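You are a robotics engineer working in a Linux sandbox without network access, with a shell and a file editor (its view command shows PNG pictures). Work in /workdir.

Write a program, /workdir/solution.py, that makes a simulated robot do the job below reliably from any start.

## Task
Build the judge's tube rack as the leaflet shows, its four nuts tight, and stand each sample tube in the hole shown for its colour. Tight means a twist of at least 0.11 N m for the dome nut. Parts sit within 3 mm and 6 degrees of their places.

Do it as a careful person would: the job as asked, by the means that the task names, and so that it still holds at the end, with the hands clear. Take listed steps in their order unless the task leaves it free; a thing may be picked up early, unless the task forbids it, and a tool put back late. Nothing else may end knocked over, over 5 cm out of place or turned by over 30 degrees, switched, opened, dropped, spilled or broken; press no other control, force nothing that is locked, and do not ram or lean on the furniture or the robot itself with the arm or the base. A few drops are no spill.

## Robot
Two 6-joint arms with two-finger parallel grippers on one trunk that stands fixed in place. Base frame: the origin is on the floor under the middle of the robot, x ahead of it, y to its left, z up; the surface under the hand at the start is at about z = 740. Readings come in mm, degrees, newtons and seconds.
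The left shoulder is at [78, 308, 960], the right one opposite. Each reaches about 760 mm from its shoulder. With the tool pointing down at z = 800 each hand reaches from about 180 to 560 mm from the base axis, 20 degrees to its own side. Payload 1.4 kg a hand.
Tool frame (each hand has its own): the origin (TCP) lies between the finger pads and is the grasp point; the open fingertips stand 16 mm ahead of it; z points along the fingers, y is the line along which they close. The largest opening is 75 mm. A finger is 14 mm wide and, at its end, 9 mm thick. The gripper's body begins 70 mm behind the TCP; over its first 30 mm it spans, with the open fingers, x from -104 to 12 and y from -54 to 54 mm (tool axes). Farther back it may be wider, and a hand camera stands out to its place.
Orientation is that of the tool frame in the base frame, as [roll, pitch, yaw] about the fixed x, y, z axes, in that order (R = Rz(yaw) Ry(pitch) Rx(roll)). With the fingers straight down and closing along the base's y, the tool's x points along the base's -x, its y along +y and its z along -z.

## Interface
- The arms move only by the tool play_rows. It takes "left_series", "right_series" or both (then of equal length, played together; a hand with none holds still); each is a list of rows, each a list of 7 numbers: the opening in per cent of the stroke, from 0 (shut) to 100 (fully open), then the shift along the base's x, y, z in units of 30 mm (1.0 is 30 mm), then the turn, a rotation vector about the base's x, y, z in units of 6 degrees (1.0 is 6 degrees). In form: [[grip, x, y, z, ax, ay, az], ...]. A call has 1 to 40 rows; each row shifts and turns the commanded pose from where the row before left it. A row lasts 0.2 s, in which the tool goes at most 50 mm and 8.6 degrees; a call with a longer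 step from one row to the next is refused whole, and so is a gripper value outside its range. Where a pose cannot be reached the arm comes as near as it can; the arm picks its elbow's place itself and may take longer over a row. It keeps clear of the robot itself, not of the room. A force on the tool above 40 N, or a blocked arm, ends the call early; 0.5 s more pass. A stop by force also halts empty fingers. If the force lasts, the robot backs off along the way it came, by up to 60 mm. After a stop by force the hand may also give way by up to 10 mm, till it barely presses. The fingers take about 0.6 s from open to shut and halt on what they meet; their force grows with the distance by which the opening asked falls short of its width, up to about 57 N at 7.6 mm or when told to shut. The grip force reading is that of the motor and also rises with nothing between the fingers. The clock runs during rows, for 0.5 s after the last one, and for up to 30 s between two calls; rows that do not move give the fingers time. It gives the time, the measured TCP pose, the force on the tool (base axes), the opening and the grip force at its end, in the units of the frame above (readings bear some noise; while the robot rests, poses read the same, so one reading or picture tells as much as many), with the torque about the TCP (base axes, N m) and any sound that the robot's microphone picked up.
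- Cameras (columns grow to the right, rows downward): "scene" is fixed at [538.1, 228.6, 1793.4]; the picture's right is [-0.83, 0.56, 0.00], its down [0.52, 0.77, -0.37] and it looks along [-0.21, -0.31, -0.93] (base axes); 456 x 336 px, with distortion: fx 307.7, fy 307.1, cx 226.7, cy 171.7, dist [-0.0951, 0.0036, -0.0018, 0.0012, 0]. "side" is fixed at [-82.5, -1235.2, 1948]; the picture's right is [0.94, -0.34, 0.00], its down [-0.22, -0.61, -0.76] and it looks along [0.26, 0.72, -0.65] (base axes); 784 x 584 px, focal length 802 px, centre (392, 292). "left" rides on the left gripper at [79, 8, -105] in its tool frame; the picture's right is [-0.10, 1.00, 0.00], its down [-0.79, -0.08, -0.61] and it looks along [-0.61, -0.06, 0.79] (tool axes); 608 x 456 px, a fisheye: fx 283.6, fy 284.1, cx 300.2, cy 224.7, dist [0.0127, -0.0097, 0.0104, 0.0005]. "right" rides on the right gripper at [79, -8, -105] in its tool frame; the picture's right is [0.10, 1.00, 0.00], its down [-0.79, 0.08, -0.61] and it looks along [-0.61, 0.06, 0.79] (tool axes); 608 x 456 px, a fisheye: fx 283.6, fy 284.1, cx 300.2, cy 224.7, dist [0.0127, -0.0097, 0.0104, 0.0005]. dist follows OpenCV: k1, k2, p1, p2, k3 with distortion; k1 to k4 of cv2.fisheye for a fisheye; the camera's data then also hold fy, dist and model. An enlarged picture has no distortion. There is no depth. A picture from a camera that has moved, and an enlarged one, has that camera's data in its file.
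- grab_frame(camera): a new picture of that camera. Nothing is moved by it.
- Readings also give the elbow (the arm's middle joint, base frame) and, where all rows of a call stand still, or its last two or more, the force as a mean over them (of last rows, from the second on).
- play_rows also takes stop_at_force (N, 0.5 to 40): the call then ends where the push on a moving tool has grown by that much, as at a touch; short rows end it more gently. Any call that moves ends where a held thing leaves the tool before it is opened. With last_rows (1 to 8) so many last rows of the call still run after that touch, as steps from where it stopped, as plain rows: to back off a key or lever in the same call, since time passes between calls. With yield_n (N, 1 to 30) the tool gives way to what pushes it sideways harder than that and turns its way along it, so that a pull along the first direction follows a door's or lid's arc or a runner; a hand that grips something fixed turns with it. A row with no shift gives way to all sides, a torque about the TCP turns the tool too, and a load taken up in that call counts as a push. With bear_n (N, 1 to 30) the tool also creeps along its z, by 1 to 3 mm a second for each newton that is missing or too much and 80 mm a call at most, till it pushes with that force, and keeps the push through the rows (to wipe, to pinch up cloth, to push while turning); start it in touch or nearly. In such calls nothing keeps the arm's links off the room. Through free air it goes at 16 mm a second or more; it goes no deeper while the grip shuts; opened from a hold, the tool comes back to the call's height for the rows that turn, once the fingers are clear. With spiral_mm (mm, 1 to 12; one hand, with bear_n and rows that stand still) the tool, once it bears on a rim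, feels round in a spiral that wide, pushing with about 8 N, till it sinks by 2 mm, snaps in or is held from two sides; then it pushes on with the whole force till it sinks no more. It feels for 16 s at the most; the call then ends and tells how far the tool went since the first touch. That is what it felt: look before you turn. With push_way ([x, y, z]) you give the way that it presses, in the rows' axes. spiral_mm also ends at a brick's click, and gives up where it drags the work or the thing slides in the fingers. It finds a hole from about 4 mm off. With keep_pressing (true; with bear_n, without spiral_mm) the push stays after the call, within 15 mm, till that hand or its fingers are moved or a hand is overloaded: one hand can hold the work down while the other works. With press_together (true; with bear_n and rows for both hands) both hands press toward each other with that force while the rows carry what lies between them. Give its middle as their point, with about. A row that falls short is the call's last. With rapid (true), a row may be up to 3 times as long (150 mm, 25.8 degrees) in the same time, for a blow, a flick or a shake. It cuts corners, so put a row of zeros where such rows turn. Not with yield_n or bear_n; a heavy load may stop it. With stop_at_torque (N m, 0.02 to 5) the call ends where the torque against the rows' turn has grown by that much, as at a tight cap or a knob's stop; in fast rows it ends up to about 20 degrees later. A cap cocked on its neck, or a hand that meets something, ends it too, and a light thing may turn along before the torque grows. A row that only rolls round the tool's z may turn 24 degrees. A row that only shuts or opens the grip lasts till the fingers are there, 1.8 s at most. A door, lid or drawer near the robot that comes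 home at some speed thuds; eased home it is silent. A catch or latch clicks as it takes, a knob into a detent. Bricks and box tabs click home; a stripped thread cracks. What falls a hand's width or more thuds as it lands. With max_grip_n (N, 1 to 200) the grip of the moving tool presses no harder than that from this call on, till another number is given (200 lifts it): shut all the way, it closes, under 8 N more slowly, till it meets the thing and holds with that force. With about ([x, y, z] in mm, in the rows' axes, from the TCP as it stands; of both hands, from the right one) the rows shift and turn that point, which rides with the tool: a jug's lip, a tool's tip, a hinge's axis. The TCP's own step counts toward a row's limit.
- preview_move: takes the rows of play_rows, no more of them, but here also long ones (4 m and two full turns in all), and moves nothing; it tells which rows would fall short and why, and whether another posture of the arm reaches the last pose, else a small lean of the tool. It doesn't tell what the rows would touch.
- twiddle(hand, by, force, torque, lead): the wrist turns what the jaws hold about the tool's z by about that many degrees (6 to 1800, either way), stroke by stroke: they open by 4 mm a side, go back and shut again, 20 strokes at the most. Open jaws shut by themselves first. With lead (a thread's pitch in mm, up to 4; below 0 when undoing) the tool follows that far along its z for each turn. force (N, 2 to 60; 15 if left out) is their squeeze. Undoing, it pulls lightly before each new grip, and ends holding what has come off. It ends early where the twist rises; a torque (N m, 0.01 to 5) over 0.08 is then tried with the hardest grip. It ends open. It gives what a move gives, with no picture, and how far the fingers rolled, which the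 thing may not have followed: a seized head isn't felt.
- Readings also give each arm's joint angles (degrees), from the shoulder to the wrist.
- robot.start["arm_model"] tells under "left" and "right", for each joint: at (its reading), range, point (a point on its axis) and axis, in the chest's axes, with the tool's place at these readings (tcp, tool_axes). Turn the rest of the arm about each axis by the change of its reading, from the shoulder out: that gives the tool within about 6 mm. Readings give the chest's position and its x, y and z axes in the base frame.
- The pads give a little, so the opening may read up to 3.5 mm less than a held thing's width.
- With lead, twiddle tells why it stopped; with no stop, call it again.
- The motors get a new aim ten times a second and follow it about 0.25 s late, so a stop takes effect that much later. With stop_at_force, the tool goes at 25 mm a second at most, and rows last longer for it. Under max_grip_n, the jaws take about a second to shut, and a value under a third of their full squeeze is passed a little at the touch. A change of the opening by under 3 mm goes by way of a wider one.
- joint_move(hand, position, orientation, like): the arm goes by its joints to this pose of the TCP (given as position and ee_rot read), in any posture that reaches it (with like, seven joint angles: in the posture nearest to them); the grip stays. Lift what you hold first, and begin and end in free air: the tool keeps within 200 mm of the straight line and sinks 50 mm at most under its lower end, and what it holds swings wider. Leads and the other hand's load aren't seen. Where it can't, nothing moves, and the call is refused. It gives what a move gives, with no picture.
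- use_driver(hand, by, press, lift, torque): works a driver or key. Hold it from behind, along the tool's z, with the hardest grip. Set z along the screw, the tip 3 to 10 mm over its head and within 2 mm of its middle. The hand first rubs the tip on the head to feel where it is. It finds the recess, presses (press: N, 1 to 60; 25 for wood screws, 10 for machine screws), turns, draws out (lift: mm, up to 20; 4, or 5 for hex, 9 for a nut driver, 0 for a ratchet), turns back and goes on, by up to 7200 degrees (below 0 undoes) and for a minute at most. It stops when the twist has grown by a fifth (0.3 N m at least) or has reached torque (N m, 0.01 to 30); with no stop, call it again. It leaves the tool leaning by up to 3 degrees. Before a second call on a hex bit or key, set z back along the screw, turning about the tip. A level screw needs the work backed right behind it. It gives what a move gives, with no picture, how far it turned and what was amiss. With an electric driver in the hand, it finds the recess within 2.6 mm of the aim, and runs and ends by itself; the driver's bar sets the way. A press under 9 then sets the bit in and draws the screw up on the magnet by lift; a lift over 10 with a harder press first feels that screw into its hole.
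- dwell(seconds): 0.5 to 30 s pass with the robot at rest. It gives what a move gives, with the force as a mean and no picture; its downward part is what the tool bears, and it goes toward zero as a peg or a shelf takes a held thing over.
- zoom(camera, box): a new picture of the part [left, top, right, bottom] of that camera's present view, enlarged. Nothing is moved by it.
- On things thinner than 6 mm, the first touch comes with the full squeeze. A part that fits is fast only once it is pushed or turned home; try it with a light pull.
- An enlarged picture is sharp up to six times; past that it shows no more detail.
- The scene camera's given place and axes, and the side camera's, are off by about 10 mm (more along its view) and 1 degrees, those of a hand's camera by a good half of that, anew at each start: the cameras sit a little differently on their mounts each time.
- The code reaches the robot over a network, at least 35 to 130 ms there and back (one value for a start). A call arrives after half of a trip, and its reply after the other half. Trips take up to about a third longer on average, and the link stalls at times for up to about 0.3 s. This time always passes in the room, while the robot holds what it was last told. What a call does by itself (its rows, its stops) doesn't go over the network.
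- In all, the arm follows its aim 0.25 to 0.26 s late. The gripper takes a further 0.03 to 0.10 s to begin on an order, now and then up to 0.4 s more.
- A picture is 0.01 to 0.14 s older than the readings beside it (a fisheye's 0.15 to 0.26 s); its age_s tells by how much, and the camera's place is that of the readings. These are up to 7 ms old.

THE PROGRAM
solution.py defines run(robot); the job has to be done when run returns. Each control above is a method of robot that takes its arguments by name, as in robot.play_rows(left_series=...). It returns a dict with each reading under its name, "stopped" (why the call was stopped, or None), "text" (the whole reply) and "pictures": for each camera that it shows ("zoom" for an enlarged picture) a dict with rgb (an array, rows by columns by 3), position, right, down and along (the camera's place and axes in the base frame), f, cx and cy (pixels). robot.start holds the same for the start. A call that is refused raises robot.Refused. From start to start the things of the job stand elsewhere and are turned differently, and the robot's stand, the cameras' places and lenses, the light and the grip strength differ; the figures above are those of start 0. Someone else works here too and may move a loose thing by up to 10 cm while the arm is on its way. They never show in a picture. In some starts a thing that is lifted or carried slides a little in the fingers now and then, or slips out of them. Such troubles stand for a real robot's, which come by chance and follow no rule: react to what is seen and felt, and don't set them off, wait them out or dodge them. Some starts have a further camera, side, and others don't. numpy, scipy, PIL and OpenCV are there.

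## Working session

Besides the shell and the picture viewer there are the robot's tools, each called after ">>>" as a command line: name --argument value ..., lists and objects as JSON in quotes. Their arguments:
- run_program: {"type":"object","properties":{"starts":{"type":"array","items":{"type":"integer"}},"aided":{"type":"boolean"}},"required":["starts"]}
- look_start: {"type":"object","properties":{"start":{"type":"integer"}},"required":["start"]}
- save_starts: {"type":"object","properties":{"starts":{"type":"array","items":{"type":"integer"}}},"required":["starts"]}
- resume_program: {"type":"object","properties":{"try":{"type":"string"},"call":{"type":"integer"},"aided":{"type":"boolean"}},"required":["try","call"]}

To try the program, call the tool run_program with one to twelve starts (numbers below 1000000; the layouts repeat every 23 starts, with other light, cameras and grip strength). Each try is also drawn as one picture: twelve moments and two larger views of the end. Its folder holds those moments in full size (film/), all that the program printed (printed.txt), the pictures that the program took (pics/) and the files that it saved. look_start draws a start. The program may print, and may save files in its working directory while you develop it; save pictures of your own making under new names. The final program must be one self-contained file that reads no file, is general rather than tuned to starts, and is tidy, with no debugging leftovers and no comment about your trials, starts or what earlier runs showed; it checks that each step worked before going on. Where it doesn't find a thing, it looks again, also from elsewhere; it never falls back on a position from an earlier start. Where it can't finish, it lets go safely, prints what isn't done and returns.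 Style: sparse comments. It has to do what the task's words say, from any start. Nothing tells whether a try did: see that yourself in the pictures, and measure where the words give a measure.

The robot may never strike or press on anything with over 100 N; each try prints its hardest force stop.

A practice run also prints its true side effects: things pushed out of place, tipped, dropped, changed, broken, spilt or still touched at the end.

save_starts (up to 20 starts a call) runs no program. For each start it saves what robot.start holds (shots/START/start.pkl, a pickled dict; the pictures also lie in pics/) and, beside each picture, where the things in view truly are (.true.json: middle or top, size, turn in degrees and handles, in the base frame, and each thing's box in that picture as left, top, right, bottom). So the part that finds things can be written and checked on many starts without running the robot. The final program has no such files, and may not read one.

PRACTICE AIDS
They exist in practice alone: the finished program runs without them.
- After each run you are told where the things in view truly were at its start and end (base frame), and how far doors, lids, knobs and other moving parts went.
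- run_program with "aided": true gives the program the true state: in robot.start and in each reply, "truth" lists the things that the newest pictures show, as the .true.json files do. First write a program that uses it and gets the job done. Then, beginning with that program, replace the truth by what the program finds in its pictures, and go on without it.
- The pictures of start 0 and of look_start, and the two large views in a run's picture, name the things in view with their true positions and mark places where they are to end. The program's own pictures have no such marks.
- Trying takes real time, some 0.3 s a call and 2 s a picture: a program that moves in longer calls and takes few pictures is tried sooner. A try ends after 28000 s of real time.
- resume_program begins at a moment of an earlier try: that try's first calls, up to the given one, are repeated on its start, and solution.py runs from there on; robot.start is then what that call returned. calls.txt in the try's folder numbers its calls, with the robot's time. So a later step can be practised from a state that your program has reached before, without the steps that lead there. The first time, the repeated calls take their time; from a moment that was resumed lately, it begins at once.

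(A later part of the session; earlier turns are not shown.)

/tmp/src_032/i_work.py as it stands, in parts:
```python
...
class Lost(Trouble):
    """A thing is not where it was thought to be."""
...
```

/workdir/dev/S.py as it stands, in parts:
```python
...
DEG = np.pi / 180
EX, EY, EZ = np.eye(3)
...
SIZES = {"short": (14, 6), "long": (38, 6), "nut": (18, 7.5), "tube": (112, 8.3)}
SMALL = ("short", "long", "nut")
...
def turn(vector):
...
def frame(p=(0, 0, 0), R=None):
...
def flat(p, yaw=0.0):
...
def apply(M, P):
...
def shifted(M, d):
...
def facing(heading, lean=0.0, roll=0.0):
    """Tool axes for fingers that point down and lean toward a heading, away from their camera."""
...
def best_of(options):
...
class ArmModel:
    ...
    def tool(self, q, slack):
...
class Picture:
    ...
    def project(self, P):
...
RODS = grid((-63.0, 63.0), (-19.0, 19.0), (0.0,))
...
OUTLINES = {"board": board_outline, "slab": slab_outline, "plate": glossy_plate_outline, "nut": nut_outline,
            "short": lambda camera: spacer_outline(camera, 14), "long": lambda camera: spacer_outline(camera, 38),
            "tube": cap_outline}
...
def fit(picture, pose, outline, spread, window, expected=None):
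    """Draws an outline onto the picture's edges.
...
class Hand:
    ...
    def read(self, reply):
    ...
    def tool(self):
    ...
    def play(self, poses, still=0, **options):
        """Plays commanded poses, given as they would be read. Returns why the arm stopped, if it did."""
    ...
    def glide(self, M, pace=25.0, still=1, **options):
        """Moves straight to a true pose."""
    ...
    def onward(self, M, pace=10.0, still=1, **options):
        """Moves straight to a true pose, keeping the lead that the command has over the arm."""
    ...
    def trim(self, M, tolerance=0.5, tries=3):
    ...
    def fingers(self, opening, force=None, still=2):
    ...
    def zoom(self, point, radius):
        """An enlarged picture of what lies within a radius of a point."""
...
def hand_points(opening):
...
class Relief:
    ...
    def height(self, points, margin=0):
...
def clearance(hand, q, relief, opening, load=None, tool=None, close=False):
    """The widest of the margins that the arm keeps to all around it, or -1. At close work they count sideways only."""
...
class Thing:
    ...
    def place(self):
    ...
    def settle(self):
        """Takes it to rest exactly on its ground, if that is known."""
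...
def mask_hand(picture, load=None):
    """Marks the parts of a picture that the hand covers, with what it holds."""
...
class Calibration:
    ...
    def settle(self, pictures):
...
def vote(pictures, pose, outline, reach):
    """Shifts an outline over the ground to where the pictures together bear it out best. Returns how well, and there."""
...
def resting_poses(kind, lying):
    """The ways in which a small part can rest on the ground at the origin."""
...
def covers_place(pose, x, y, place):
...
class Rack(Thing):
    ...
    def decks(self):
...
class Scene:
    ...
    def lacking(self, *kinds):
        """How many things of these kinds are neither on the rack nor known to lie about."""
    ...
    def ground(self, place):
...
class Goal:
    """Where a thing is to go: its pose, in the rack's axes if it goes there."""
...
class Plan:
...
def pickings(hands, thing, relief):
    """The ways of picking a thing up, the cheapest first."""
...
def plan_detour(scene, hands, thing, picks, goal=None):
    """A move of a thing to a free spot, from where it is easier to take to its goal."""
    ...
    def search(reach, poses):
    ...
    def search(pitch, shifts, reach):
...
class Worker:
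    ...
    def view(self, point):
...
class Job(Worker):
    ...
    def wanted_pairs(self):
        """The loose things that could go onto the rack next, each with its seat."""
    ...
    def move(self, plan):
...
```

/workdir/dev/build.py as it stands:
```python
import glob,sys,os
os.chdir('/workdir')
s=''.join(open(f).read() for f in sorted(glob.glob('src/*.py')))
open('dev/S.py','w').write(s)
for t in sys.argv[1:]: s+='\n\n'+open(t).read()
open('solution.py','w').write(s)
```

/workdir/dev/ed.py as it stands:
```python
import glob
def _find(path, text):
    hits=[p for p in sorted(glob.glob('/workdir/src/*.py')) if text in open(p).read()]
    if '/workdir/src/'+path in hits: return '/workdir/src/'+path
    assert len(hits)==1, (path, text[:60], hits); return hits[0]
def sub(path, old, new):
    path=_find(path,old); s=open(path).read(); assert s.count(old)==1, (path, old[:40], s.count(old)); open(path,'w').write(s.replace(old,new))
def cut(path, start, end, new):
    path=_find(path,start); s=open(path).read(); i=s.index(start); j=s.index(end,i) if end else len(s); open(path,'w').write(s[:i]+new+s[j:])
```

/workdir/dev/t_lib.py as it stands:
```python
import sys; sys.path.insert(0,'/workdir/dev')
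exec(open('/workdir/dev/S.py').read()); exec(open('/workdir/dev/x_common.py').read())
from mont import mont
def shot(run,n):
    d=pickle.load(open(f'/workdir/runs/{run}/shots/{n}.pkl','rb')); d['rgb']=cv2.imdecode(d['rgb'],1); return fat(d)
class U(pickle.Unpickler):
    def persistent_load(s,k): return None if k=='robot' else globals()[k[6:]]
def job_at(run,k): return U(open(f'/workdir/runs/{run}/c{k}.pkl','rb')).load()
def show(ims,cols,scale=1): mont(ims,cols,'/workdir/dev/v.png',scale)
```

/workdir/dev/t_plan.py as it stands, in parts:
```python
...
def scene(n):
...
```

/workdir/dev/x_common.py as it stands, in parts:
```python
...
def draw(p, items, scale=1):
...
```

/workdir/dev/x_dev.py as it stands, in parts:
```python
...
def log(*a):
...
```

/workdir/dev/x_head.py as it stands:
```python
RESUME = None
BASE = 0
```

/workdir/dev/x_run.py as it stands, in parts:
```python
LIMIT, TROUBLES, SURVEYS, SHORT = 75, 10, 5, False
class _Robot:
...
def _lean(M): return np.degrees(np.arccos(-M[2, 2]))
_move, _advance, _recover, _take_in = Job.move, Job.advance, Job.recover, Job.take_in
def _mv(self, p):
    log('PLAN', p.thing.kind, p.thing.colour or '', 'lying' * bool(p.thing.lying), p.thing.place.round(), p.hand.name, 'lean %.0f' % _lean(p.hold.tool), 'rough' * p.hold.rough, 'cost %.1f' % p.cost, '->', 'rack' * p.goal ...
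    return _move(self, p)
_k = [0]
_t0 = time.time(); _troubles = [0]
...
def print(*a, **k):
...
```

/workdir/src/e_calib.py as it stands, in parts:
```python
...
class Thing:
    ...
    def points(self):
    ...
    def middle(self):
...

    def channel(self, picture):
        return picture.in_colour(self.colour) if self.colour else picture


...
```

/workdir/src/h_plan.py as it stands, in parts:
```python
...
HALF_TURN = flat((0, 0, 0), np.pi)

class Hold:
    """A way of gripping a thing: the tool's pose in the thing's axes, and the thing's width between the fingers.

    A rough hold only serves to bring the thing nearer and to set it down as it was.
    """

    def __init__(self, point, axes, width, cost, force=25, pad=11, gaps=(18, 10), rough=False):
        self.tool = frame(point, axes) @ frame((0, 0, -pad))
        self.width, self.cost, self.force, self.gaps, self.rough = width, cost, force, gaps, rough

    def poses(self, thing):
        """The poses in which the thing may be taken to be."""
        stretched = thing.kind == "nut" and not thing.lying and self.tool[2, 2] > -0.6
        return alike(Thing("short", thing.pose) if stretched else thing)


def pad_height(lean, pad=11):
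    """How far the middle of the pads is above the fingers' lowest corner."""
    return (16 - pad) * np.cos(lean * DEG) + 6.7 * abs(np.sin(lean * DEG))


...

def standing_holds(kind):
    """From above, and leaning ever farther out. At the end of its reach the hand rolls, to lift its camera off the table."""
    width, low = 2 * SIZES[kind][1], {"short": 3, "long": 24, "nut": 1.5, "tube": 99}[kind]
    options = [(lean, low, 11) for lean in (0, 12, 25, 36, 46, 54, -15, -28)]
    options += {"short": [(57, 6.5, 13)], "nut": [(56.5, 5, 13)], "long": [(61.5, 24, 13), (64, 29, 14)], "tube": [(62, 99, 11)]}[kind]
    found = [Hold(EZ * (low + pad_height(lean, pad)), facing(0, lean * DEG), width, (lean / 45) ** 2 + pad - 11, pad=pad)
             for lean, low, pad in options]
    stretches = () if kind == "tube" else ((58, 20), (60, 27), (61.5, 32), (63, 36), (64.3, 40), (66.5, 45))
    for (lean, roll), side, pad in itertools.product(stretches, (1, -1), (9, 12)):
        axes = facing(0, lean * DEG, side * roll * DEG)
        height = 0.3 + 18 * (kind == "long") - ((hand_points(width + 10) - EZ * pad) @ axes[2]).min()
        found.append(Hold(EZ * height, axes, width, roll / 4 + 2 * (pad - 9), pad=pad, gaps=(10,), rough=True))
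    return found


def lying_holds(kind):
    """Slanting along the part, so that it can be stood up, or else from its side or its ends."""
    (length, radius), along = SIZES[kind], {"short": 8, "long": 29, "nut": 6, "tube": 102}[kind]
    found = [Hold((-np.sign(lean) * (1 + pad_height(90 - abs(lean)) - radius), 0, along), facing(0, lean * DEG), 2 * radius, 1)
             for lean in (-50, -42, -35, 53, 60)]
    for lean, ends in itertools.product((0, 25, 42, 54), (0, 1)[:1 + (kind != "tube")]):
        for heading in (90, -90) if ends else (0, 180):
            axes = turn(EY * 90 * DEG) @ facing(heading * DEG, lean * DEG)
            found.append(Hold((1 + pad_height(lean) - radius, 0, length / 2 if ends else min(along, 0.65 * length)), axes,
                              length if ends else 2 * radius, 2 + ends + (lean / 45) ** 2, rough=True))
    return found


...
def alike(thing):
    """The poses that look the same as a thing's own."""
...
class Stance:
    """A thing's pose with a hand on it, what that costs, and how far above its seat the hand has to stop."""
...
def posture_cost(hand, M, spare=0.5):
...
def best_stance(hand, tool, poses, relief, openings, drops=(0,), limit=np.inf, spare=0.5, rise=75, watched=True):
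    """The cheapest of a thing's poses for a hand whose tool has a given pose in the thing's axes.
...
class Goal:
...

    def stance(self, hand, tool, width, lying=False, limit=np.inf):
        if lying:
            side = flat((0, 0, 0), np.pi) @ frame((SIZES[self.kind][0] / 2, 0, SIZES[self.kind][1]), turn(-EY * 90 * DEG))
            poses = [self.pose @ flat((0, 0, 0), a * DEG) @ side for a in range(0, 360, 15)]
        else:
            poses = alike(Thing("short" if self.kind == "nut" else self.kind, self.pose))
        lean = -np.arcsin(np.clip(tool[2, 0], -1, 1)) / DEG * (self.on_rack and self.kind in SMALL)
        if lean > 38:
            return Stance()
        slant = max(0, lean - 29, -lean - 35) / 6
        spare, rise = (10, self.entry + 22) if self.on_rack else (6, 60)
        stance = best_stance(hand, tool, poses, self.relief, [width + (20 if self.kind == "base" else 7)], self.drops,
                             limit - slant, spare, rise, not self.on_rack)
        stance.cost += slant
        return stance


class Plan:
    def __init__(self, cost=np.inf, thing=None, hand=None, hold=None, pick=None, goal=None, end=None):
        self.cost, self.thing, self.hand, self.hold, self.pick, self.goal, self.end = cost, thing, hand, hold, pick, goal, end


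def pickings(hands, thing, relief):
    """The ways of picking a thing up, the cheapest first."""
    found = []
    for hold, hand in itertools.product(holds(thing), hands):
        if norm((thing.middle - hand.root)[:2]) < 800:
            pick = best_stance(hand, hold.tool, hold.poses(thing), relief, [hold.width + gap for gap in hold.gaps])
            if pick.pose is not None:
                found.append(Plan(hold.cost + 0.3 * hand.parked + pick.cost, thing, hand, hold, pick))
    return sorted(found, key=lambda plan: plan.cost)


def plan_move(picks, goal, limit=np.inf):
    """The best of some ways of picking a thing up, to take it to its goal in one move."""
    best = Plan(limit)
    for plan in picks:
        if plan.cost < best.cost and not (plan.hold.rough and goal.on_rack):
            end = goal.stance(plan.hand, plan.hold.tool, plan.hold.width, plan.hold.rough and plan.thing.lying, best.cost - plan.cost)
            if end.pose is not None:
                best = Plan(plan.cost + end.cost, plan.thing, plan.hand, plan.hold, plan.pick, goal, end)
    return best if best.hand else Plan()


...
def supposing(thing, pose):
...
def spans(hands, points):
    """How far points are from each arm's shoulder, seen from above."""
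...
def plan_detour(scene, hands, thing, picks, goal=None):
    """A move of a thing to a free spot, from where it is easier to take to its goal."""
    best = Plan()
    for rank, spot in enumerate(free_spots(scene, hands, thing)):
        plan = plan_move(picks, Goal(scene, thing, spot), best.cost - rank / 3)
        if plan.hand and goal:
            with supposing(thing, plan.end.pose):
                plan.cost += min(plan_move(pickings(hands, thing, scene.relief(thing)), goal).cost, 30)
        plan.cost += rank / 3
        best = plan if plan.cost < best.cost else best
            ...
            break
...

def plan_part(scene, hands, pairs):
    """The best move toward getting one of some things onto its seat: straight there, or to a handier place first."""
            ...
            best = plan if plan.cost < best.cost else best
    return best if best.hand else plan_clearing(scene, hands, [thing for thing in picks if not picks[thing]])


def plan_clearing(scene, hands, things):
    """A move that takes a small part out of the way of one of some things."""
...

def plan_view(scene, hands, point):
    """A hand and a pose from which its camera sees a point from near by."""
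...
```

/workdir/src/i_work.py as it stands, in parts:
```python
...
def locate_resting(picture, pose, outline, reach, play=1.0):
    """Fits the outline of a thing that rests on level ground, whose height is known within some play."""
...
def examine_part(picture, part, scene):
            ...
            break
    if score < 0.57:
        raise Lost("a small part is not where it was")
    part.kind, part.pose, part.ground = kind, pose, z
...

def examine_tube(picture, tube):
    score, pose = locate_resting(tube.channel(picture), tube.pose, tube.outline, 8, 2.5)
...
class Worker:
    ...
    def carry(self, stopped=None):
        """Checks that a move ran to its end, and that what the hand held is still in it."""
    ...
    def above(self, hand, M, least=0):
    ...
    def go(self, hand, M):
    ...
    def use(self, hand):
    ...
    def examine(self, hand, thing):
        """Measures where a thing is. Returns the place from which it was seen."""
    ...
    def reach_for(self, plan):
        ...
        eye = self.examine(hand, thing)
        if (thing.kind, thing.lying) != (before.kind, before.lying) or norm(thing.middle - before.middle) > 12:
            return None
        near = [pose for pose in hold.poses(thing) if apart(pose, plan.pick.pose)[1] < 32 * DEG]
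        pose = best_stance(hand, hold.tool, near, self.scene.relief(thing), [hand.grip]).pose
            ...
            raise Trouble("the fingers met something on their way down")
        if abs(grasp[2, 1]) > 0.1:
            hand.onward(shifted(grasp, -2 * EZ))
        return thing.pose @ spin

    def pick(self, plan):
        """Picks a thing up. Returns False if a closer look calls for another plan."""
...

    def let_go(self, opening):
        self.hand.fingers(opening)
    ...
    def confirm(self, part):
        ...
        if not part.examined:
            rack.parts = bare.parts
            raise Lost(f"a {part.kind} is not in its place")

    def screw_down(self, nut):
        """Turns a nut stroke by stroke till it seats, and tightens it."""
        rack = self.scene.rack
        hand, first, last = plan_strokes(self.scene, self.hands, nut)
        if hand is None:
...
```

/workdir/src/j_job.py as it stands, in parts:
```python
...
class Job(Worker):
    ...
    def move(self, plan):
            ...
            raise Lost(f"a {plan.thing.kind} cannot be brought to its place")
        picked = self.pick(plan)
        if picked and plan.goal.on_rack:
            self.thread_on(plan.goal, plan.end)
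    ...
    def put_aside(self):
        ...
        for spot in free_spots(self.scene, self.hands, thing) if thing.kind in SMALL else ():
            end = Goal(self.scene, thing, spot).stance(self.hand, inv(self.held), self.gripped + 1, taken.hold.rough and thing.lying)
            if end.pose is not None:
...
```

```bash
cd /workdir; awk '$1>=1050' runs/037_start99/log.txt | grep -E "PLAN|TROUBLE|SURVEY|fit|PECK" | cut -c1-210 | head -52
```

```text
 1051  fit090 examine_slab.search pic106 0.85 [-1.5 -1.8 -0.1 -0.1 -0.1  0.2] 85 85 85 85 74
 1051  fit091 confirm.examine_seat pic107 0.21 [ 2.6  0.6  4.5 -0.2  0.1 -2.3] 
 1051 TROUBLE Lost a nut is not in its place @ work>advance>confirm
 1148 SURVEY [108] (np.True_, array([ 342., -356.,  751.]), -57) ['blue', 'blue', 'green', 'green', 'yellow', 'red'] t87(387,-219) t87(405,-261) t84(412,-157) t84(368,-179) t84(432,-198) t83(451,-240) n77(681,2
 1175  fit092 examine_part.search_part pic136 0.49 [-0.5  0.3 -0.2 -0.   0.   7.6] 32 19 24 20 17 44 44 22 41 39 26 42 49 43
 1184  fit093 examine_part.search_part pic137 0.41 [ 0.6 -0.9  0.  -0.  -0.   1.3] 32 18 19 25 17 28 21 26 41 40 40 27 23 27
 1198  fit094 examine_part.search_part pic138 0.60 [-0.5 -0.   0.   0.   0.  -1. ] 28 21 29 23 21 40 30 35 40 30 43 29 28 60 60 29
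 1198 PLAN nut   [393. 201. 748.] right lean 36  cost 2.3 -> rack [-63. -19.  60.] drop 0
 1217  fit095 examine_part.search_part pic139 0.80 [ 0.2 -0.7  0.1 -0.  -0.   1.8] 61 34 80 74 79
 1221  fit096 reach_for.examine_again pic140 0.70 [-0.  -1.1  0.6  0.   0.  -0. ] 
 1235  fit097 examine_slab.search pic141 0.85 [-3.8  1.1 -0.5 -0.1  0.8  0.6] 85 85 83 85 83
 1235  fit098 examine_held.best_of pic142 0.80 [ 0.5  0.1  1.6  0.3 -0.2 -0.1] 75 66 80
 1235  fit099 hover.examine_tip pic142 0.66 [ 0.8 -1.   0.3  0.  -0.  -0. ] 
 1240 TROUBLE Trouble something is in the hand's way @ work>advance>add>move>thread_on>seek>peck>trim
 1258  fit100 examine_part.search_part pic143 0.84 [-0.8 -0.8 -0.2 -0.   0.   6.4] 56 30 84 84 56
 1258 PLAN nut   [324. -30. 740.] right lean 0  cost 0.1 -> rack [-63. -19.  60.] drop 0
 1270  fit101 examine_part.search_part pic144 0.80 [-0.2  0.3 -0.2  0.   0.   3.4] 59 46 80 62 60
 1274  fit102 reach_for.examine_again pic145 0.80 [-0.7 -0.5  0.7 -0.   0.   0. ] 
 1288  fit103 examine_slab.search pic146 0.85 [ 4.2 -2.2  0.3  0.1  0.1 -0.6] 85 85 85 79 85
 1288  fit104 examine_held.best_of pic147 0.91 [-1.1  0.2  0.9 -0.2  1.   0.3] 91 91 90
 1288  fit105 hover.examine_tip pic147 0.57 [-1.7  1.  -0.3  0.  -0.  -0. ] 
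 1296 TROUBLE Trouble the arm was stopped @ work>advance>add>move>thread_on>seek>peck>carry
 1310  fit106 examine_part.search_part pic148 0.83 [-0.5  0.3  0.4 -0.  -0.   4.6] 58 26 83 65 50
 1310 PLAN nut   [323. -16. 740.] right lean 12  cost 0.1 -> rack [-63. -19.  60.] drop 0
 1322  fit107 examine_part.search_part pic149 0.81 [  0.2  -0.6   0.6  -0.   -0.  -10. ] 57 25 81 81 45
 1325  fit108 reach_for.examine_again pic150 0.78 [-0.4 -0.5 -0.9  0.1  0.  -0. ] 
 1342  fit109 examine_slab.search pic151 0.87 [-0.6  0.9  0.3  0.3 -0.1  0.2] 87 87 87 69 66
 1342  fit110 examine_held.best_of pic152 0.87 [ 0.9  0.2 -0.1  0.1 -0.6 -0.2] 87 87 86
 1342  fit111 hover.examine_tip pic152 0.87 [ 0.8  0.9 -0.2 -0.   0.   0. ] 
 1350 TROUBLE Trouble the arm was stopped @ work>advance>add>move>thread_on>seek>peck>carry
 1365  fit112 examine_part.search_part pic153 0.82 [-0.4  0.5  0.   0.  -0.   5.6] 58 38 82 82 43
 1365 PLAN nut   [328. -11. 740.] right lean 0  cost 0.1 -> rack [-63. -19.  60.] drop 0
 1376  fit113 examine_part.search_part pic154 0.83 [-0.3 -0.3  1.1  0.   0.   5.6] 57 48 83 58 52
 1379  fit114 reach_for.examine_again pic155 0.82 [-1.  -0.9 -1.3  0.   0.  -0. ] 
 1396  fit115 examine_slab.search pic156 0.89 [-0.2  0.2  0.7  0.2 -0.2 -0.2] 89 89 89 89 89
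 1396  fit116 examine_held.best_of pic157 0.86 [ 0.1  0.2  0.9 -0.1  1.6  0.3] 86 85 86
 1396  fit117 hover.examine_tip pic157 0.67 [-0.2  0.7  0.7  0.  -0.   0. ] 
 1403 PECK nut -1.8 aside 5.6
 1410 PECK nut -0.8 aside 0.6
 1414 PECK nut -3.5 aside 0.8
 1418  fit118 thread_on.examine_seat pic158 0.90 [-1.5 -0.9  4.6 -1.   2.4 11.4] 
 1425  fit119 examine_slab.search pic159 0.78 [ 0.2 -0.5 -0.5  0.2  0.  -0.5] 78 78 78 45 78
 1428  fit120 screw_down.examine_seat pic160 0.91 [ 0.5 -0.7  5.4 -2.1 -0.9 11.8] 
 1601  fit121 examine_slab.search pic161 0.82 [-0.2 -2.2 -1.1  0.3 -0.1 -0.1] 82 82 82 81 82
 1601 PLAN nut   [681. 292. 740.] left lean 36  cost 3.7 ->  [325. -15. 740.] drop 0
 1621  fit122 examine_part.search_part pic162 0.84 [ 0.4 -0.1 -0.8 -0.   0.   1.6] 62 24 84 66 52
 1623  fit123 reach_for.examine_again pic163 0.08 [-0.7  0.6 -0.7  0.   0.   0. ] 
 1623 TROUBLE Lost a nut is no longer where it was @ work>advance>add>move>pick>reach_for>examine_again
 1715 SURVEY [164] (np.True_, array([ 342., -356.,  751.]), -58) ['blue', 'blue', 'green', 'green', 'yellow', 'red'] t87(387,-220) t85(412,-157) t85(406,-261) t83(451,-239) t83(432,-197) t82(367,-178) n81(639,3
 1744  fit124 examine_part.search_part pic190 0.72 [-0.1 -0.   0.   0.  -0.   2.6] 42 25 49 44 47 48 50 52 50 47 52 54 49 45 48 36
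 1744 PLAN nut   [639. 336. 740.] left lean 36  cost 3.7 ->  [325. -30. 740.] drop 0
 1770  fit125 examine_part.search_part pic191 0.84 [-0.9 -0.1  0.7  0.   0.   1.1] 61 18 84 69 83
```

```bash
cd /workdir/dev; python3 t_z.py 037 4 440 99:103,106,107 114:47,48,49 92:f101,f102
```

```text
(no output)
```

View /workdir/dev/v.png

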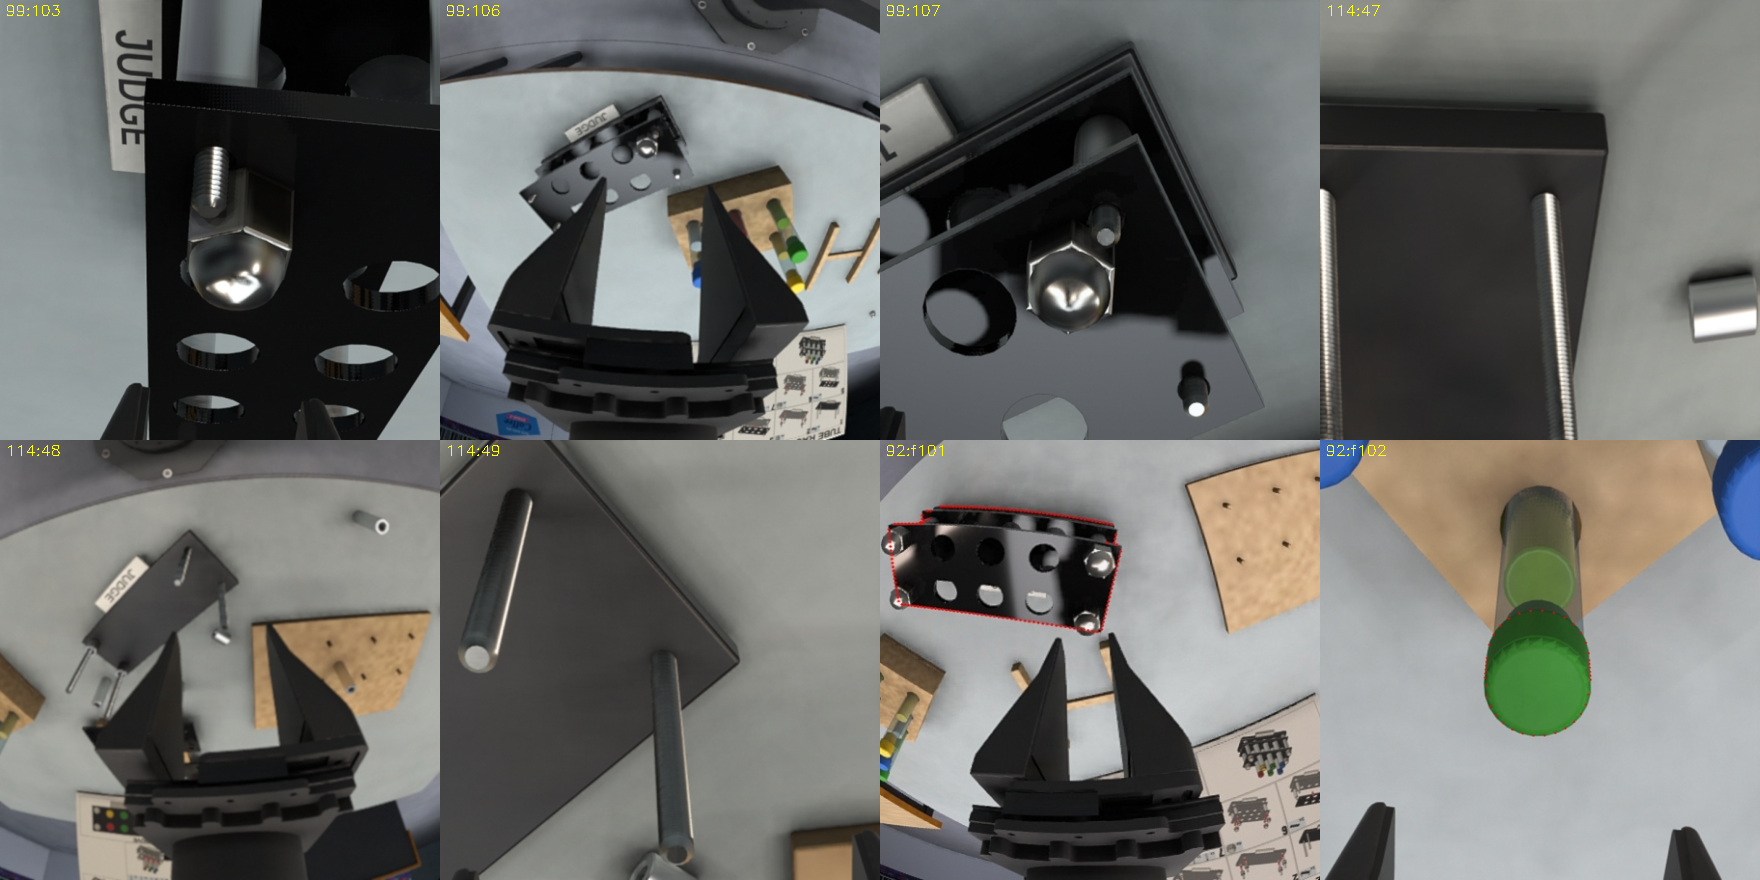

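```bash
cd /workdir; cat > /tmp/e3.py <<'EOF'
from ed import *
sub('i_work.py','''            rack.parts = bare.parts
            raise Lost(f"a {part.kind} is not in its place")
''','''            rack.parts = bare.parts
            foot = apply(rack.pose, np.r_[part.place[:2], rack.decks[-1]])
            stray = part.kind in SMALL and find_stray(mask_hand(hand.zoom(foot, 40)), part.kind, foot, self.scene)
            if not stray:
                raise Lost(f"a {part.kind} is not in its place")
            self.scene.loose.append(stray)
''')
sub('i_work.py','''def examine_tube(picture''','''def find_stray(picture, kind, foot, scene):
    """A small part that stands on the rack beside a rod's foot, or None."""
    _, pose = best_of(vote([picture], shifted(pose, foot), OUTLINES[kind], 22) for pose in resting_poses(kind, False))
    score, pose = locate_resting(picture, pose, OUTLINES[kind], 1)
    if score < 0.62 or norm(pose[:3, 3] - foot) < 7 or not covers_place(scene.rack.pose, 74, 29, pose[:3, 3]):
        return None
    stray = Thing(kind, pose)
    stray.ground, stray.examined = scene.ground(stray.place), True
    return stray


def examine_tube(picture''')
sub('i_work.py','    if score < 0.57:\n        raise Lost("a small part','    if score < 0.63:\n        raise Lost("a small part')
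EOF
PYTHONPATH=dev python3 /tmp/e3.py; python3 dev/build.py; cat > dev/t_st.py <<'EOF'
from t_lib import *
ims=[]
for run,k,n,kind in (('037_start99',24,107,'nut'),('037_start99',24,105,'nut'),('037_start99',24,103,'nut'),('037_start114',9,49,'short')):
    job=job_at(run,k); rack=job.scene.rack; p=mask_hand(shot(run,n))
    feet=apply(rack.pose,RODS+EZ*rack.decks[-1]); foot=feet[np.argmin(norm(p.project(feet)-p.size/2,axis=1))]
    _, pose = best_of(vote([p], shifted(pose, foot), OUTLINES[kind], 22) for pose in resting_poses(kind, False))
    score, pose = locate_resting(p, pose, OUTLINES[kind], 1)
    print(n,round(_,2),round(score,2),(pose[:3,3]-foot).round(1)); ims.append(cv2.resize(draw(p,[(pose,OUTLINES[kind])]),(400,400)))
show(ims,4)
EOF
cd dev; python3 t_st.py; cd ..; grep -h "examine_part" runs/03[4-7]_*/log.txt | awk '{print int($5*20)/20}' | sort -n | uniq -c
```

```text
107 0.58 0.7 [10.  -5.2 -0.5]
105 0.58 0.68 [10.7 -3.8 -0.9]
103 0.65 0.81 [ 9.  -3.2  0.6]
49 0.39 0.4 [-3.6  8.4  0.2]
     11 0
      3 0.1
      1 0.15
      2 0.2
      6 0.25
      7 0.3
     22 0.35
     21 0.4
     23 0.45
     17 0.5
     16 0.55
     10 0.6
     32 0.65
     72 0.7
    100 0.75
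    198 0.8
    147 0.85
     41 0.9
      1 0.95
```

```bash
cd /workdir; cat > dev/t_low.py <<'EOF'
from t_lib import *
import re,glob
ims=[]
for f in sorted(glob.glob('/workdir/runs/03[5-7]_*/log.txt')):
    for l in open(f):
        m=re.search(r'fit(\d+) examine_part\S* pic(\d+) ([\d.]+)',l)
        if m and 0.5<=float(m.group(3))<0.665:
            im=cv2.imread(f.replace('log.txt','fits/%s.jpg'%m.group(1)))
            if im is None: continue
            h=im.shape[0]; im=cv2.resize(im[h//6:-h//6,h//6:-h//6],(200,200)); cv2.putText(im,m.group(3)+' '+f.split('/')[-2].replace('_start',':')[1:]+':'+m.group(2),(2,14),0,0.42,(0,255,255),1); ims.append((m.group(3),im))
ims=[i for _,i in sorted(ims,key=lambda a:a[0])]; print(len(ims)); show(ims[-40:],8)
EOF
cd dev; python3 t_low.py
```

```text
12
```

View /workdir/dev/v.png

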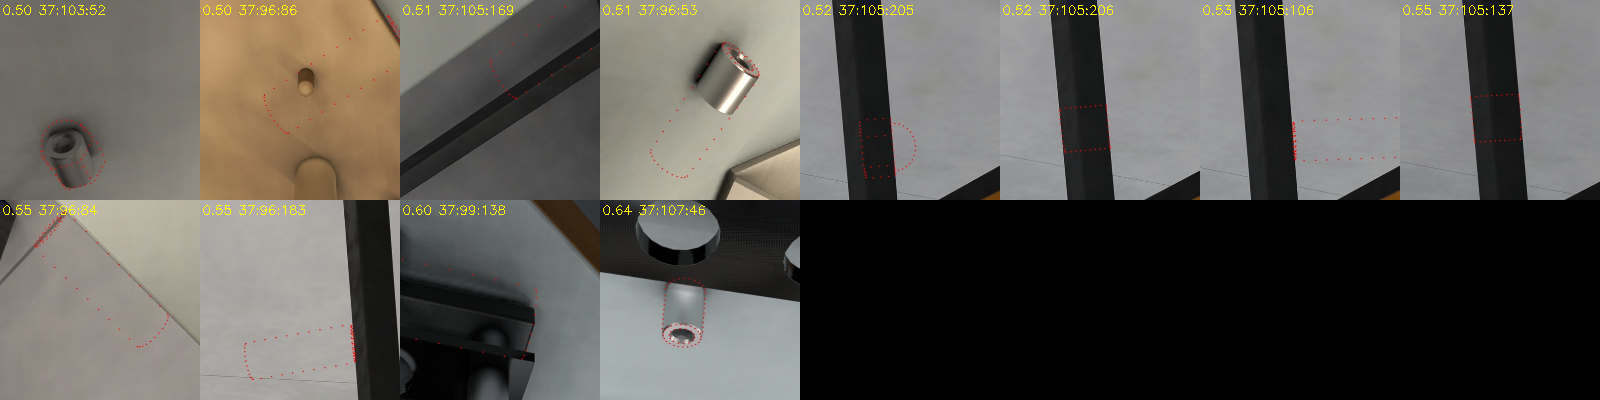

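```bash
cd /workdir; sed -i 's/if score < 0.63:/if score < 0.62:/' src/i_work.py; python3 - <<'EOF'
import glob,re,numpy as np
for f in sorted(glob.glob('/workdir/runs/03[0-7]_*/log.txt')):
    L=open(f).read().split('\n')
    for i,l in enumerate(L):
        m=re.search(r'PLAN (short|long|nut) +(lying)? *\[(.*?)\] (\w+) lean (\d+) *(rough)?',l)
        if m:
            p=np.array(m.group(3).split(),float); s=np.hypot(p[0]-60,p[1]-(300 if m.group(4)=='left' else -300))
            if s>672:
                out='ok'
                for k in L[i+1:]:
                    if 'STEP' in k: break
                    if 'TROUBLE' in k: out=k[14:60]; break
                print(f.split('/')[-2][1:].replace('_start',':'),m.group(1),m.group(2) or '',p.round(),'span %.0f'%s,'lean',m.group(5),m.group(6) or '',out)
EOF
```

```text
32:50 short  [767. 110. 740.] span 732 lean 67 rough ok
32:50 short  [775. 109. 741.] span 740 lean 63 rough ok
32:51 long  [711.  35. 740.] span 703 lean 54  ok
32:58 short  [734. 158. 740.] span 689 lean 58 rough ok
32:58 short  [751. 102. 740.] span 719 lean 63 rough ok
32:58 short  [734. 156. 740.] span 689 lean 58 rough ok
32:58 long  [695.  -4. 740.] span 701 lean 54  ok
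32:59 long  [755.  41. 740.] span 742 lean 64  ok
32:59 long  [764.  36. 741.] span 752 lean 67 rough Trouble the fingers missed the long @ work>adv
32:59 long  [756.  39. 741.] span 743 lean 64 rough Lost a small part is not where it was @ work>a
35:73 short  [772. 106. 740.] span 738 lean 63 rough Trouble the fingers missed the short @ work>ad
35:73 short  [773. 107. 740.] span 739 lean 63 rough ok
35:73 short  [779. 102. 740.] span 746 lean 64 rough Trouble a pose is out of reach @ work>advance>
35:73 short  [781. 104. 740.] span 747 lean 67 rough ok
35:74 long  [710.  36. 740.] span 702 lean 54  ok
35:81 short  [734. 155. 740.] span 689 lean 58 rough ok
35:81 short  [749. 100. 740.] span 717 lean 62 rough Lost a small part is not where it was @ work>a
35:82 long  [748.  42. 740.] span 735 lean 64  ok
36:13 long  [752.  41. 740.] span 739 lean 64  ok
36:27 short  [772. 107. 740.] span 738 lean 63 rough ok
36:36 long  [749.  39. 740.] span 737 lean 63 rough ok
36:36 long  [755.  39. 742.] span 742 lean 64  Trouble a pose is out of reach @ work>move>pic
36:36 long  [755.  39. 742.] span 742 lean 64  Trouble a pose is out of reach @ work>move>pic
36:36 long  [755.  39. 742.] span 742 lean 64  Trouble a pose is out of reach @ work>move>pic
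36:36 long  [755.  39. 742.] span 742 lean 64  Trouble a pose is out of reach @ work>move>pic
36:50 short  [767. 108. 740.] span 733 lean 63 rough ok
37:105 long  [749.  40. 740.] span 736 lean 64  ok
37:105 long  [755.  37. 740.] span 743 lean 64 rough Trouble the fingers missed the long @ work>adv
37:105 long  [756.  38. 740.] span 744 lean 67 rough Lost a small part is not where it was @ work>a
37:107 nut  [663.   5. 740.] span 676 lean 54  ok
37:96 short  [772. 108. 740.] span 737 lean 64 rough Trouble the fingers missed the short @ work>ad
37:96 short  [774. 108. 740.] span 739 lean 64 rough Lost a small part is not where it was @ work>a
37:97 long  [710.  35. 740.] span 702 lean 54  ok
37:99 long  [691.  65. 740.] span 673 lean 54  ok
```

```bash
cd /workdir; cat > /tmp/e4.py <<'EOF'
from ed import *
cut('h_plan.py','class Hold:','def pad_height','''class Hold:
    """A way of gripping a thing: the tool's pose in the thing's axes, and the thing's width between the fingers.

    A rough hold only serves to bring a lying part nearer and to set it down as it was.
    """

    def __init__(self, point, axes, width, cost, force=25, pad=11, gaps=(18, 10), rough=False):
        self.tool = frame(point, axes) @ frame((0, 0, -pad))
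        self.width, self.cost, self.force, self.gaps, self.rough = width, cost, force, gaps, rough


''')
cut('h_plan.py','def standing_holds','def lying_holds','''def standing_holds(kind):
    """From above, and leaning ever farther out."""
    width, low = 2 * SIZES[kind][1], {"short": 3, "long": 24, "nut": 1.5, "tube": 99}[kind]
    return [Hold(EZ * (low + pad_height(lean)), facing(0, lean * DEG), width, (lean / 45) ** 2, 42 if kind == "nut" else 25)
            for lean in (0, 12, 25, 36, 46, 54, -15, -28) + (61,) * (low > 20)]


''')
sub('h_plan.py','for lean in (-50, -42, -35, 53, 60)]','for lean in (-50, -42, -35, 70)]')
sub('h_plan.py','hold.poses(thing), relief, [hold.width','alike(thing), relief, [hold.width')
cut('h_plan.py','    def stance(self, hand, tool','class Plan:','''    def stance(self, hand, tool, width, lying=False, limit=np.inf):
        """The best way to bring the thing there. A squat part may be let go aslant over the table, as it rights itself."""
        lean = -np.arcsin(np.clip(tool[2, 0], -1, 1)) / DEG * (self.kind in SMALL and not lying)
        tilt = 0 if self.on_rack or self.kind == "long" or -30 < lean < 60 else lean - np.clip(lean, -20, 52)
        if abs(tilt) > 26 or self.on_rack and not (-20 if self.kind == "nut" else -55) < lean < 30:
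            return Stance()
        if lying:
            side = HALF_TURN @ frame((SIZES[self.kind][0] / 2, 0, SIZES[self.kind][1]), turn(-EY * 90 * DEG))
            poses = [self.pose @ flat((0, 0, 0), a * DEG) @ side for a in range(0, 360, 15)]
        else:
            aslant = frame(EZ * 8 * np.sin(abs(tilt) * DEG), turn(EY * tilt * DEG))
            poses = [pose @ aslant for pose in alike(Thing("short" if self.kind == "nut" else self.kind, self.pose))]
        slant = max(0, -lean - 35) / 6 if self.on_rack else abs(tilt) / 12
        spare, rise = (10, self.entry + 22) if self.on_rack else (6, 60)
        stance = best_stance(hand, tool, poses, self.relief, [width + (20 if self.kind == "base" else 7)], self.drops,
                             limit - slant, spare, rise, not self.on_rack)
        stance.cost += slant
        return stance


''')
sub('h_plan.py','plan.hold.width, plan.hold.rough and plan.thing.lying, best.cost','plan.hold.width, plan.hold.rough, best.cost')
sub('h_plan.py','with supposing(thing, plan.end.pose):','with supposing(thing, plan.end.pose if plan.hold.rough else spot):')
sub('h_plan.py','''    return best if best.hand else plan_clearing(scene, hands, [thing for thing in picks if not picks[thing]])
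''','''    stuck = [thing for thing in picks if not picks[thing]]
    best = best if best.hand else plan_clearing(scene, hands, stuck)
    return best if best.hand else plan_drag(scene, hands, stuck)
''')
sub('h_plan.py','''def plan_view(''','''def plan_drag(scene, hands, things):
    """A move in which the side of the shut fingers bears on a small part that is too far off to grip, and draws it nearer."""
    for thing in things:
        relief, top = scene.relief(thing), np.r_[thing.middle[:2], thing.points[:, 2].max()]
        hand = hands[spans(hands, top).argmin()]
        heading = np.arctan2(*(top - hand.root)[1::-1])
        pulls = [turn(EZ * (heading + a * DEG)) @ (-50, 0, 0) for a in (0, 25, -25, 50, -50)]
        pulls = [pull for pull in pulls if relief.height(np.linspace(top, top + pull, 12), 8).max() <= scene.ground(top)]
        if thing.kind not in SMALL or spans(hands, top).min() < 620:
            continue
        for beyond, lean, roll, pull in itertools.product((14, 10, 6), range(44, 75, 3), (90, -90, 70, -70), pulls):
            axes = facing(heading, lean * DEG, roll * DEG)
            M = frame(top + turn(EZ * heading) @ (beyond - 16 * np.sin(lean * DEG), 0, -min(hand_points(0) @ axes[2])), axes)
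            way = [shifted(M, shift) for shift in (EZ * 35, -EZ * 2, pull - EZ * 2)]
            postures = [(*posture_cost(hand, pose, 1.5), pose) for pose in way]
            if all(cost < 12 and clearance(hand, q, relief, 0, tool=pose, close=True) > 0 for cost, q, pose in postures):
                return Plan(0, thing, hand, pick=Stance(0, M), end=Stance(0, shifted(M, pull)))
    return Plan()


def plan_view(''')
sub('i_work.py','for pose in hold.poses(thing) if','for pose in alike(thing) if')
sub('i_work.py','''        if abs(grasp[2, 1]) > 0.1:
            hand.onward(shifted(grasp, -2 * EZ))
''','')
sub('i_work.py','''    def let_go(self''','''    def drag(self, plan):
        """Draws a far part nearer, where it may topple. Returns False if a closer look calls for another plan."""
        thing, hand, before = plan.thing, plan.hand, copy.copy(plan.thing)
        self.use(hand)
        hand.grip = 30
        self.go(hand, self.above(hand, plan.pick.pose, 30))
        hand.play([], 1)
        self.examine(hand, thing)
        if not thing.much_like(before):
            return False
        start = shifted(plan.pick.pose, thing.middle - before.middle)
        hand.fingers(0, 10)
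        self.carry(hand.glide(shifted(start, EZ * 10), 15, 2))
        hand.trim(shifted(start, EZ * 8), 2, 1)
        self.scene.loose.remove(thing)
        self.carry(hand.onward(shifted(start, -EZ * 7), 6, 2))
        self.carry(hand.onward(shifted(hand.tool, (plan.end.pose - plan.pick.pose)[:3, 3]), 8, 2))
        self.rise(hand, 50)
        return True

    def let_go(self''')
sub('i_work.py','''        if (thing.kind, thing.lying) != (before.kind, before.lying) or norm(thing.middle - before.middle) > 12:
''','''        if not thing.much_like(before):
''')
sub('e_calib.py','''    def channel(self, picture):''','''    def much_like(self, other):
        return (self.kind, self.lying) == (other.kind, other.lying) and norm(self.middle - other.middle) < 12

    def channel(self, picture):''')
sub('j_job.py','''        picked = self.pick(plan)
''','''        if plan.goal is None:
            self.stale = self.drag(plan)
            return self.stale
        picked = self.pick(plan)
''')
sub('j_job.py','self.gripped + 1, taken.hold.rough and thing.lying)','self.gripped + 1, taken.hold.rough)')
EOF
PYTHONPATH=dev python3 /tmp/e4.py; python3 dev/build.py; python3 dev/lint.py | head -20; grep -n "PLAN short.*rough\|PLAN long.*lean 6\|STEP" runs/037_start96/log.txt | head -12;  grep -n "PLAN long.*lean 6\|STEP" runs/037_start105/log.txt | grep -B1 PLAN | head -4
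```

```text
unused local gravity_torques centres
unused local camera back
unused local camera about
unused local slopes soft
unused local rectangle_edge x
unused local rectangle_edge y
unused local rectangle_edge z
unused local rectangle_edge sign
unused local rectangle_edge spacing
unused local side_edges low
unused local side_edges high
unused local side_edges sign
unused local side_edges spacing
unused local side_edges spread
unused local board_outline camera
unused local nut_outline b
unused local route a
unused local route b
unused local box_points spacing
unused local roomy tip
2:    0 STEP 1 calls 0 parts None wall 0
37:   94 STEP 2 calls 60 parts 0 wall 313
46:  136 STEP 3 calls 67 parts 0 wall 344
57:  154 STEP 4 calls 77 parts 0 wall 360
64:  164 STEP 5 calls 84 parts 0 wall 384
66:  164 STEP 6 calls 84 parts 0 wall 414
99:  229 STEP 7 calls 114 parts 1 wall 520
163:  306 STEP 8 calls 168 parts 2 wall 670
210:  369 STEP 9 calls 210 parts 3 wall 777
235:  407 STEP 10 calls 235 parts 3 wall 824
236:  407 PLAN short   [772. 108. 740.] left lean 64 rough cost 15.7 ->  [415.  75. 740.] drop 0
254:  433 STEP 11 calls 251 parts 3 wall 864
388:  626 STEP 14 calls 374 parts 8 wall 1172
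389:  626 PLAN long   [749.  40. 740.] left lean 64  cost 8.9 ->  [355.  45. 740.] drop 0
394:  636 STEP 15 calls 378 parts 8 wall 1187
395:  636 PLAN long   [755.  37. 740.] left lean 64 rough cost 15.2 ->  [355.  45. 740.] drop 0
```

```bash
cd /workdir; cat > /tmp/e5.py <<'EOF'
from ed import *
sub('h_plan.py','''            pick = best_stance(hand, hold.tool, alike(thing), relief, [hold.width + gap for gap in hold.gaps])
''','''            openings = [hold.width + gap for gap in hold.gaps]
            pick = best_stance(hand, hold.tool, alike(thing), relief, openings, spare=0.5 + 2 * thing.tries * (thing.kind in SMALL))
''')
EOF
PYTHONPATH=dev python3 /tmp/e5.py; python3 dev/build.py; cat > dev/t_dr.py <<'EOF'
from t_lib import *
for run,k in (('037_start96',10),('037_start105',14),('037_start105',15),('037_start97',27),('037_start97',26)):
    job=job_at(run,k); sc=job.scene
    for t in sc.loose+[sc.rack]: t.settle()
    t0=time.time(); p=plan_part(sc,job.hands,job.wanted_pairs())
    print(run,k,'%.1fs'%(time.time()-t0),[(t.kind,t.lying,t.place.round()) for t in dict(job.wanted_pairs())])
    if not p.hand: print('  none'); continue
    M=p.pick.pose@(p.hold.tool if p.hold else np.eye(4))
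    print('  ',p.hand.name,p.thing.kind,'cost %.1f'%p.cost,'drag' if p.goal is None else ('rack' if p.goal.on_rack else 'table'),'lean %.0f'%np.degrees(np.arccos(-M[2,2])),'tip',(apply(M,EZ*16)-p.thing.middle).round(1),(posture_cost(p.hand,M)[1]/DEG).round(),'end',p.end.pose[:3,3].round(),p.end.pose[:3,2].round(2),p.end.drop, p.hold and p.hold.rough)
EOF
cd dev; python3 t_dr.py
```

```text
037_start96 10 0.7s [('short', np.False_, array([772., 108., 740.]))]
   left short cost 0.0 drag lean 62 tip [13.5 -3.6 12.3] [-18.  94.  23.   2.  -1.  91.] end [723. 121. 767.] [ 0.85 -0.23 -0.47] 0 None
037_start105 14 0.9s [('long', np.False_, array([749.,  40., 740.]))]
   left long cost 0.0 drag lean 62 tip [13.1 -4.9 24.3] [-25.  88.  31.  -3.  -3.  90.] end [702.  58. 791.] [ 0.83 -0.31 -0.47] 0 None
037_start105 15 1.5s [('long', np.False_, array([755.,  37., 740.]))]
   left long cost 0.0 drag lean 65 tip [13.1 -5.  24.4] [-25.  91.  27.  -5.  -3.  91.] end [708.  55. 790.] [ 0.85 -0.32 -0.42] 0 None
037_start97 27 6.0s [('nut', np.True_, array([349.,  24., 748.]))]
   left nut cost 14.1 table lean 20 tip [-3.3 -3.3 -4.2] [-28.  50.  91.  43.  20. -73.] end [ 340. -270.  742.] [ 0.24 -0.2   0.95] 4 False
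037_start97 26 0.8s [('nut', np.True_, array([360.,  21., 748.]))]
   left nut cost 5.3 table lean 55 tip [ 3.5 -6.2 -1. ] [-35.  34. 145. -54.  21.  14.] end [355.  30. 742.] [-0.24 -0.09  0.97] 0 False
```

```bash
cd /workdir; cat > dev/x_sp.py <<'EOF'
LIMIT = 20
_plain = _advance
def _advance(self):
    sc = self.scene
    if self.stale or not all(h.grounded for h in self.hands) or (sc.lacking(*SMALL) > 0 and sc.leads):
        return _plain(self)
    for t in sc.loose + [sc.rack]: t.settle()
    odd = [t for t in sc.loose if t.kind in SMALL and (t.lying or spans(self.hands, t.middle).min() > 660 or not t.examined and t.score < 0.8)]
    for t in odd:
        picks = pickings(self.hands, t, sc.relief(t))
        if not t.examined and spans(self.hands, t.middle).min() < 660:
            self.examine(self.view(t.middle), t); log('LOOKED', t.kind, t.lying, t.place.round()); return True
        plan = plan_detour(sc, self.hands, t, picks, Goal(sc, t, frame(RODS[0]), True)) if picks else plan_drag(sc, self.hands, [t])
        if plan.hand: self.move(plan); return True
        log('NOPLAN', t.kind, t.place.round())
    return False
EOF
python3 - <<'EOF'
s=open('/workdir/dev/x_run.py').read()
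s=s.replace("LIMIT, TROUBLES, SURVEYS, SHORT = 75, 10, 5, False","LIMIT, TROUBLES, SURVEYS, SHORT = 110, 14, 7, False")
s=s.replace("def _mv(self, p):\n","def _mv(self, p):\n    if p.goal is None:\n        log('PLAN drag', p.thing.kind, 'lying' * bool(p.thing.lying), p.thing.place.round(), p.hand.name, 'lean %.0f' % _lean(p.pick.pose)); return _move(self, p)\n")
open('/workdir/dev/x_run.py','w').write(s)
EOF
X=dev/x_sp.py python3 dev/go.py
```

```text
(no output)
```

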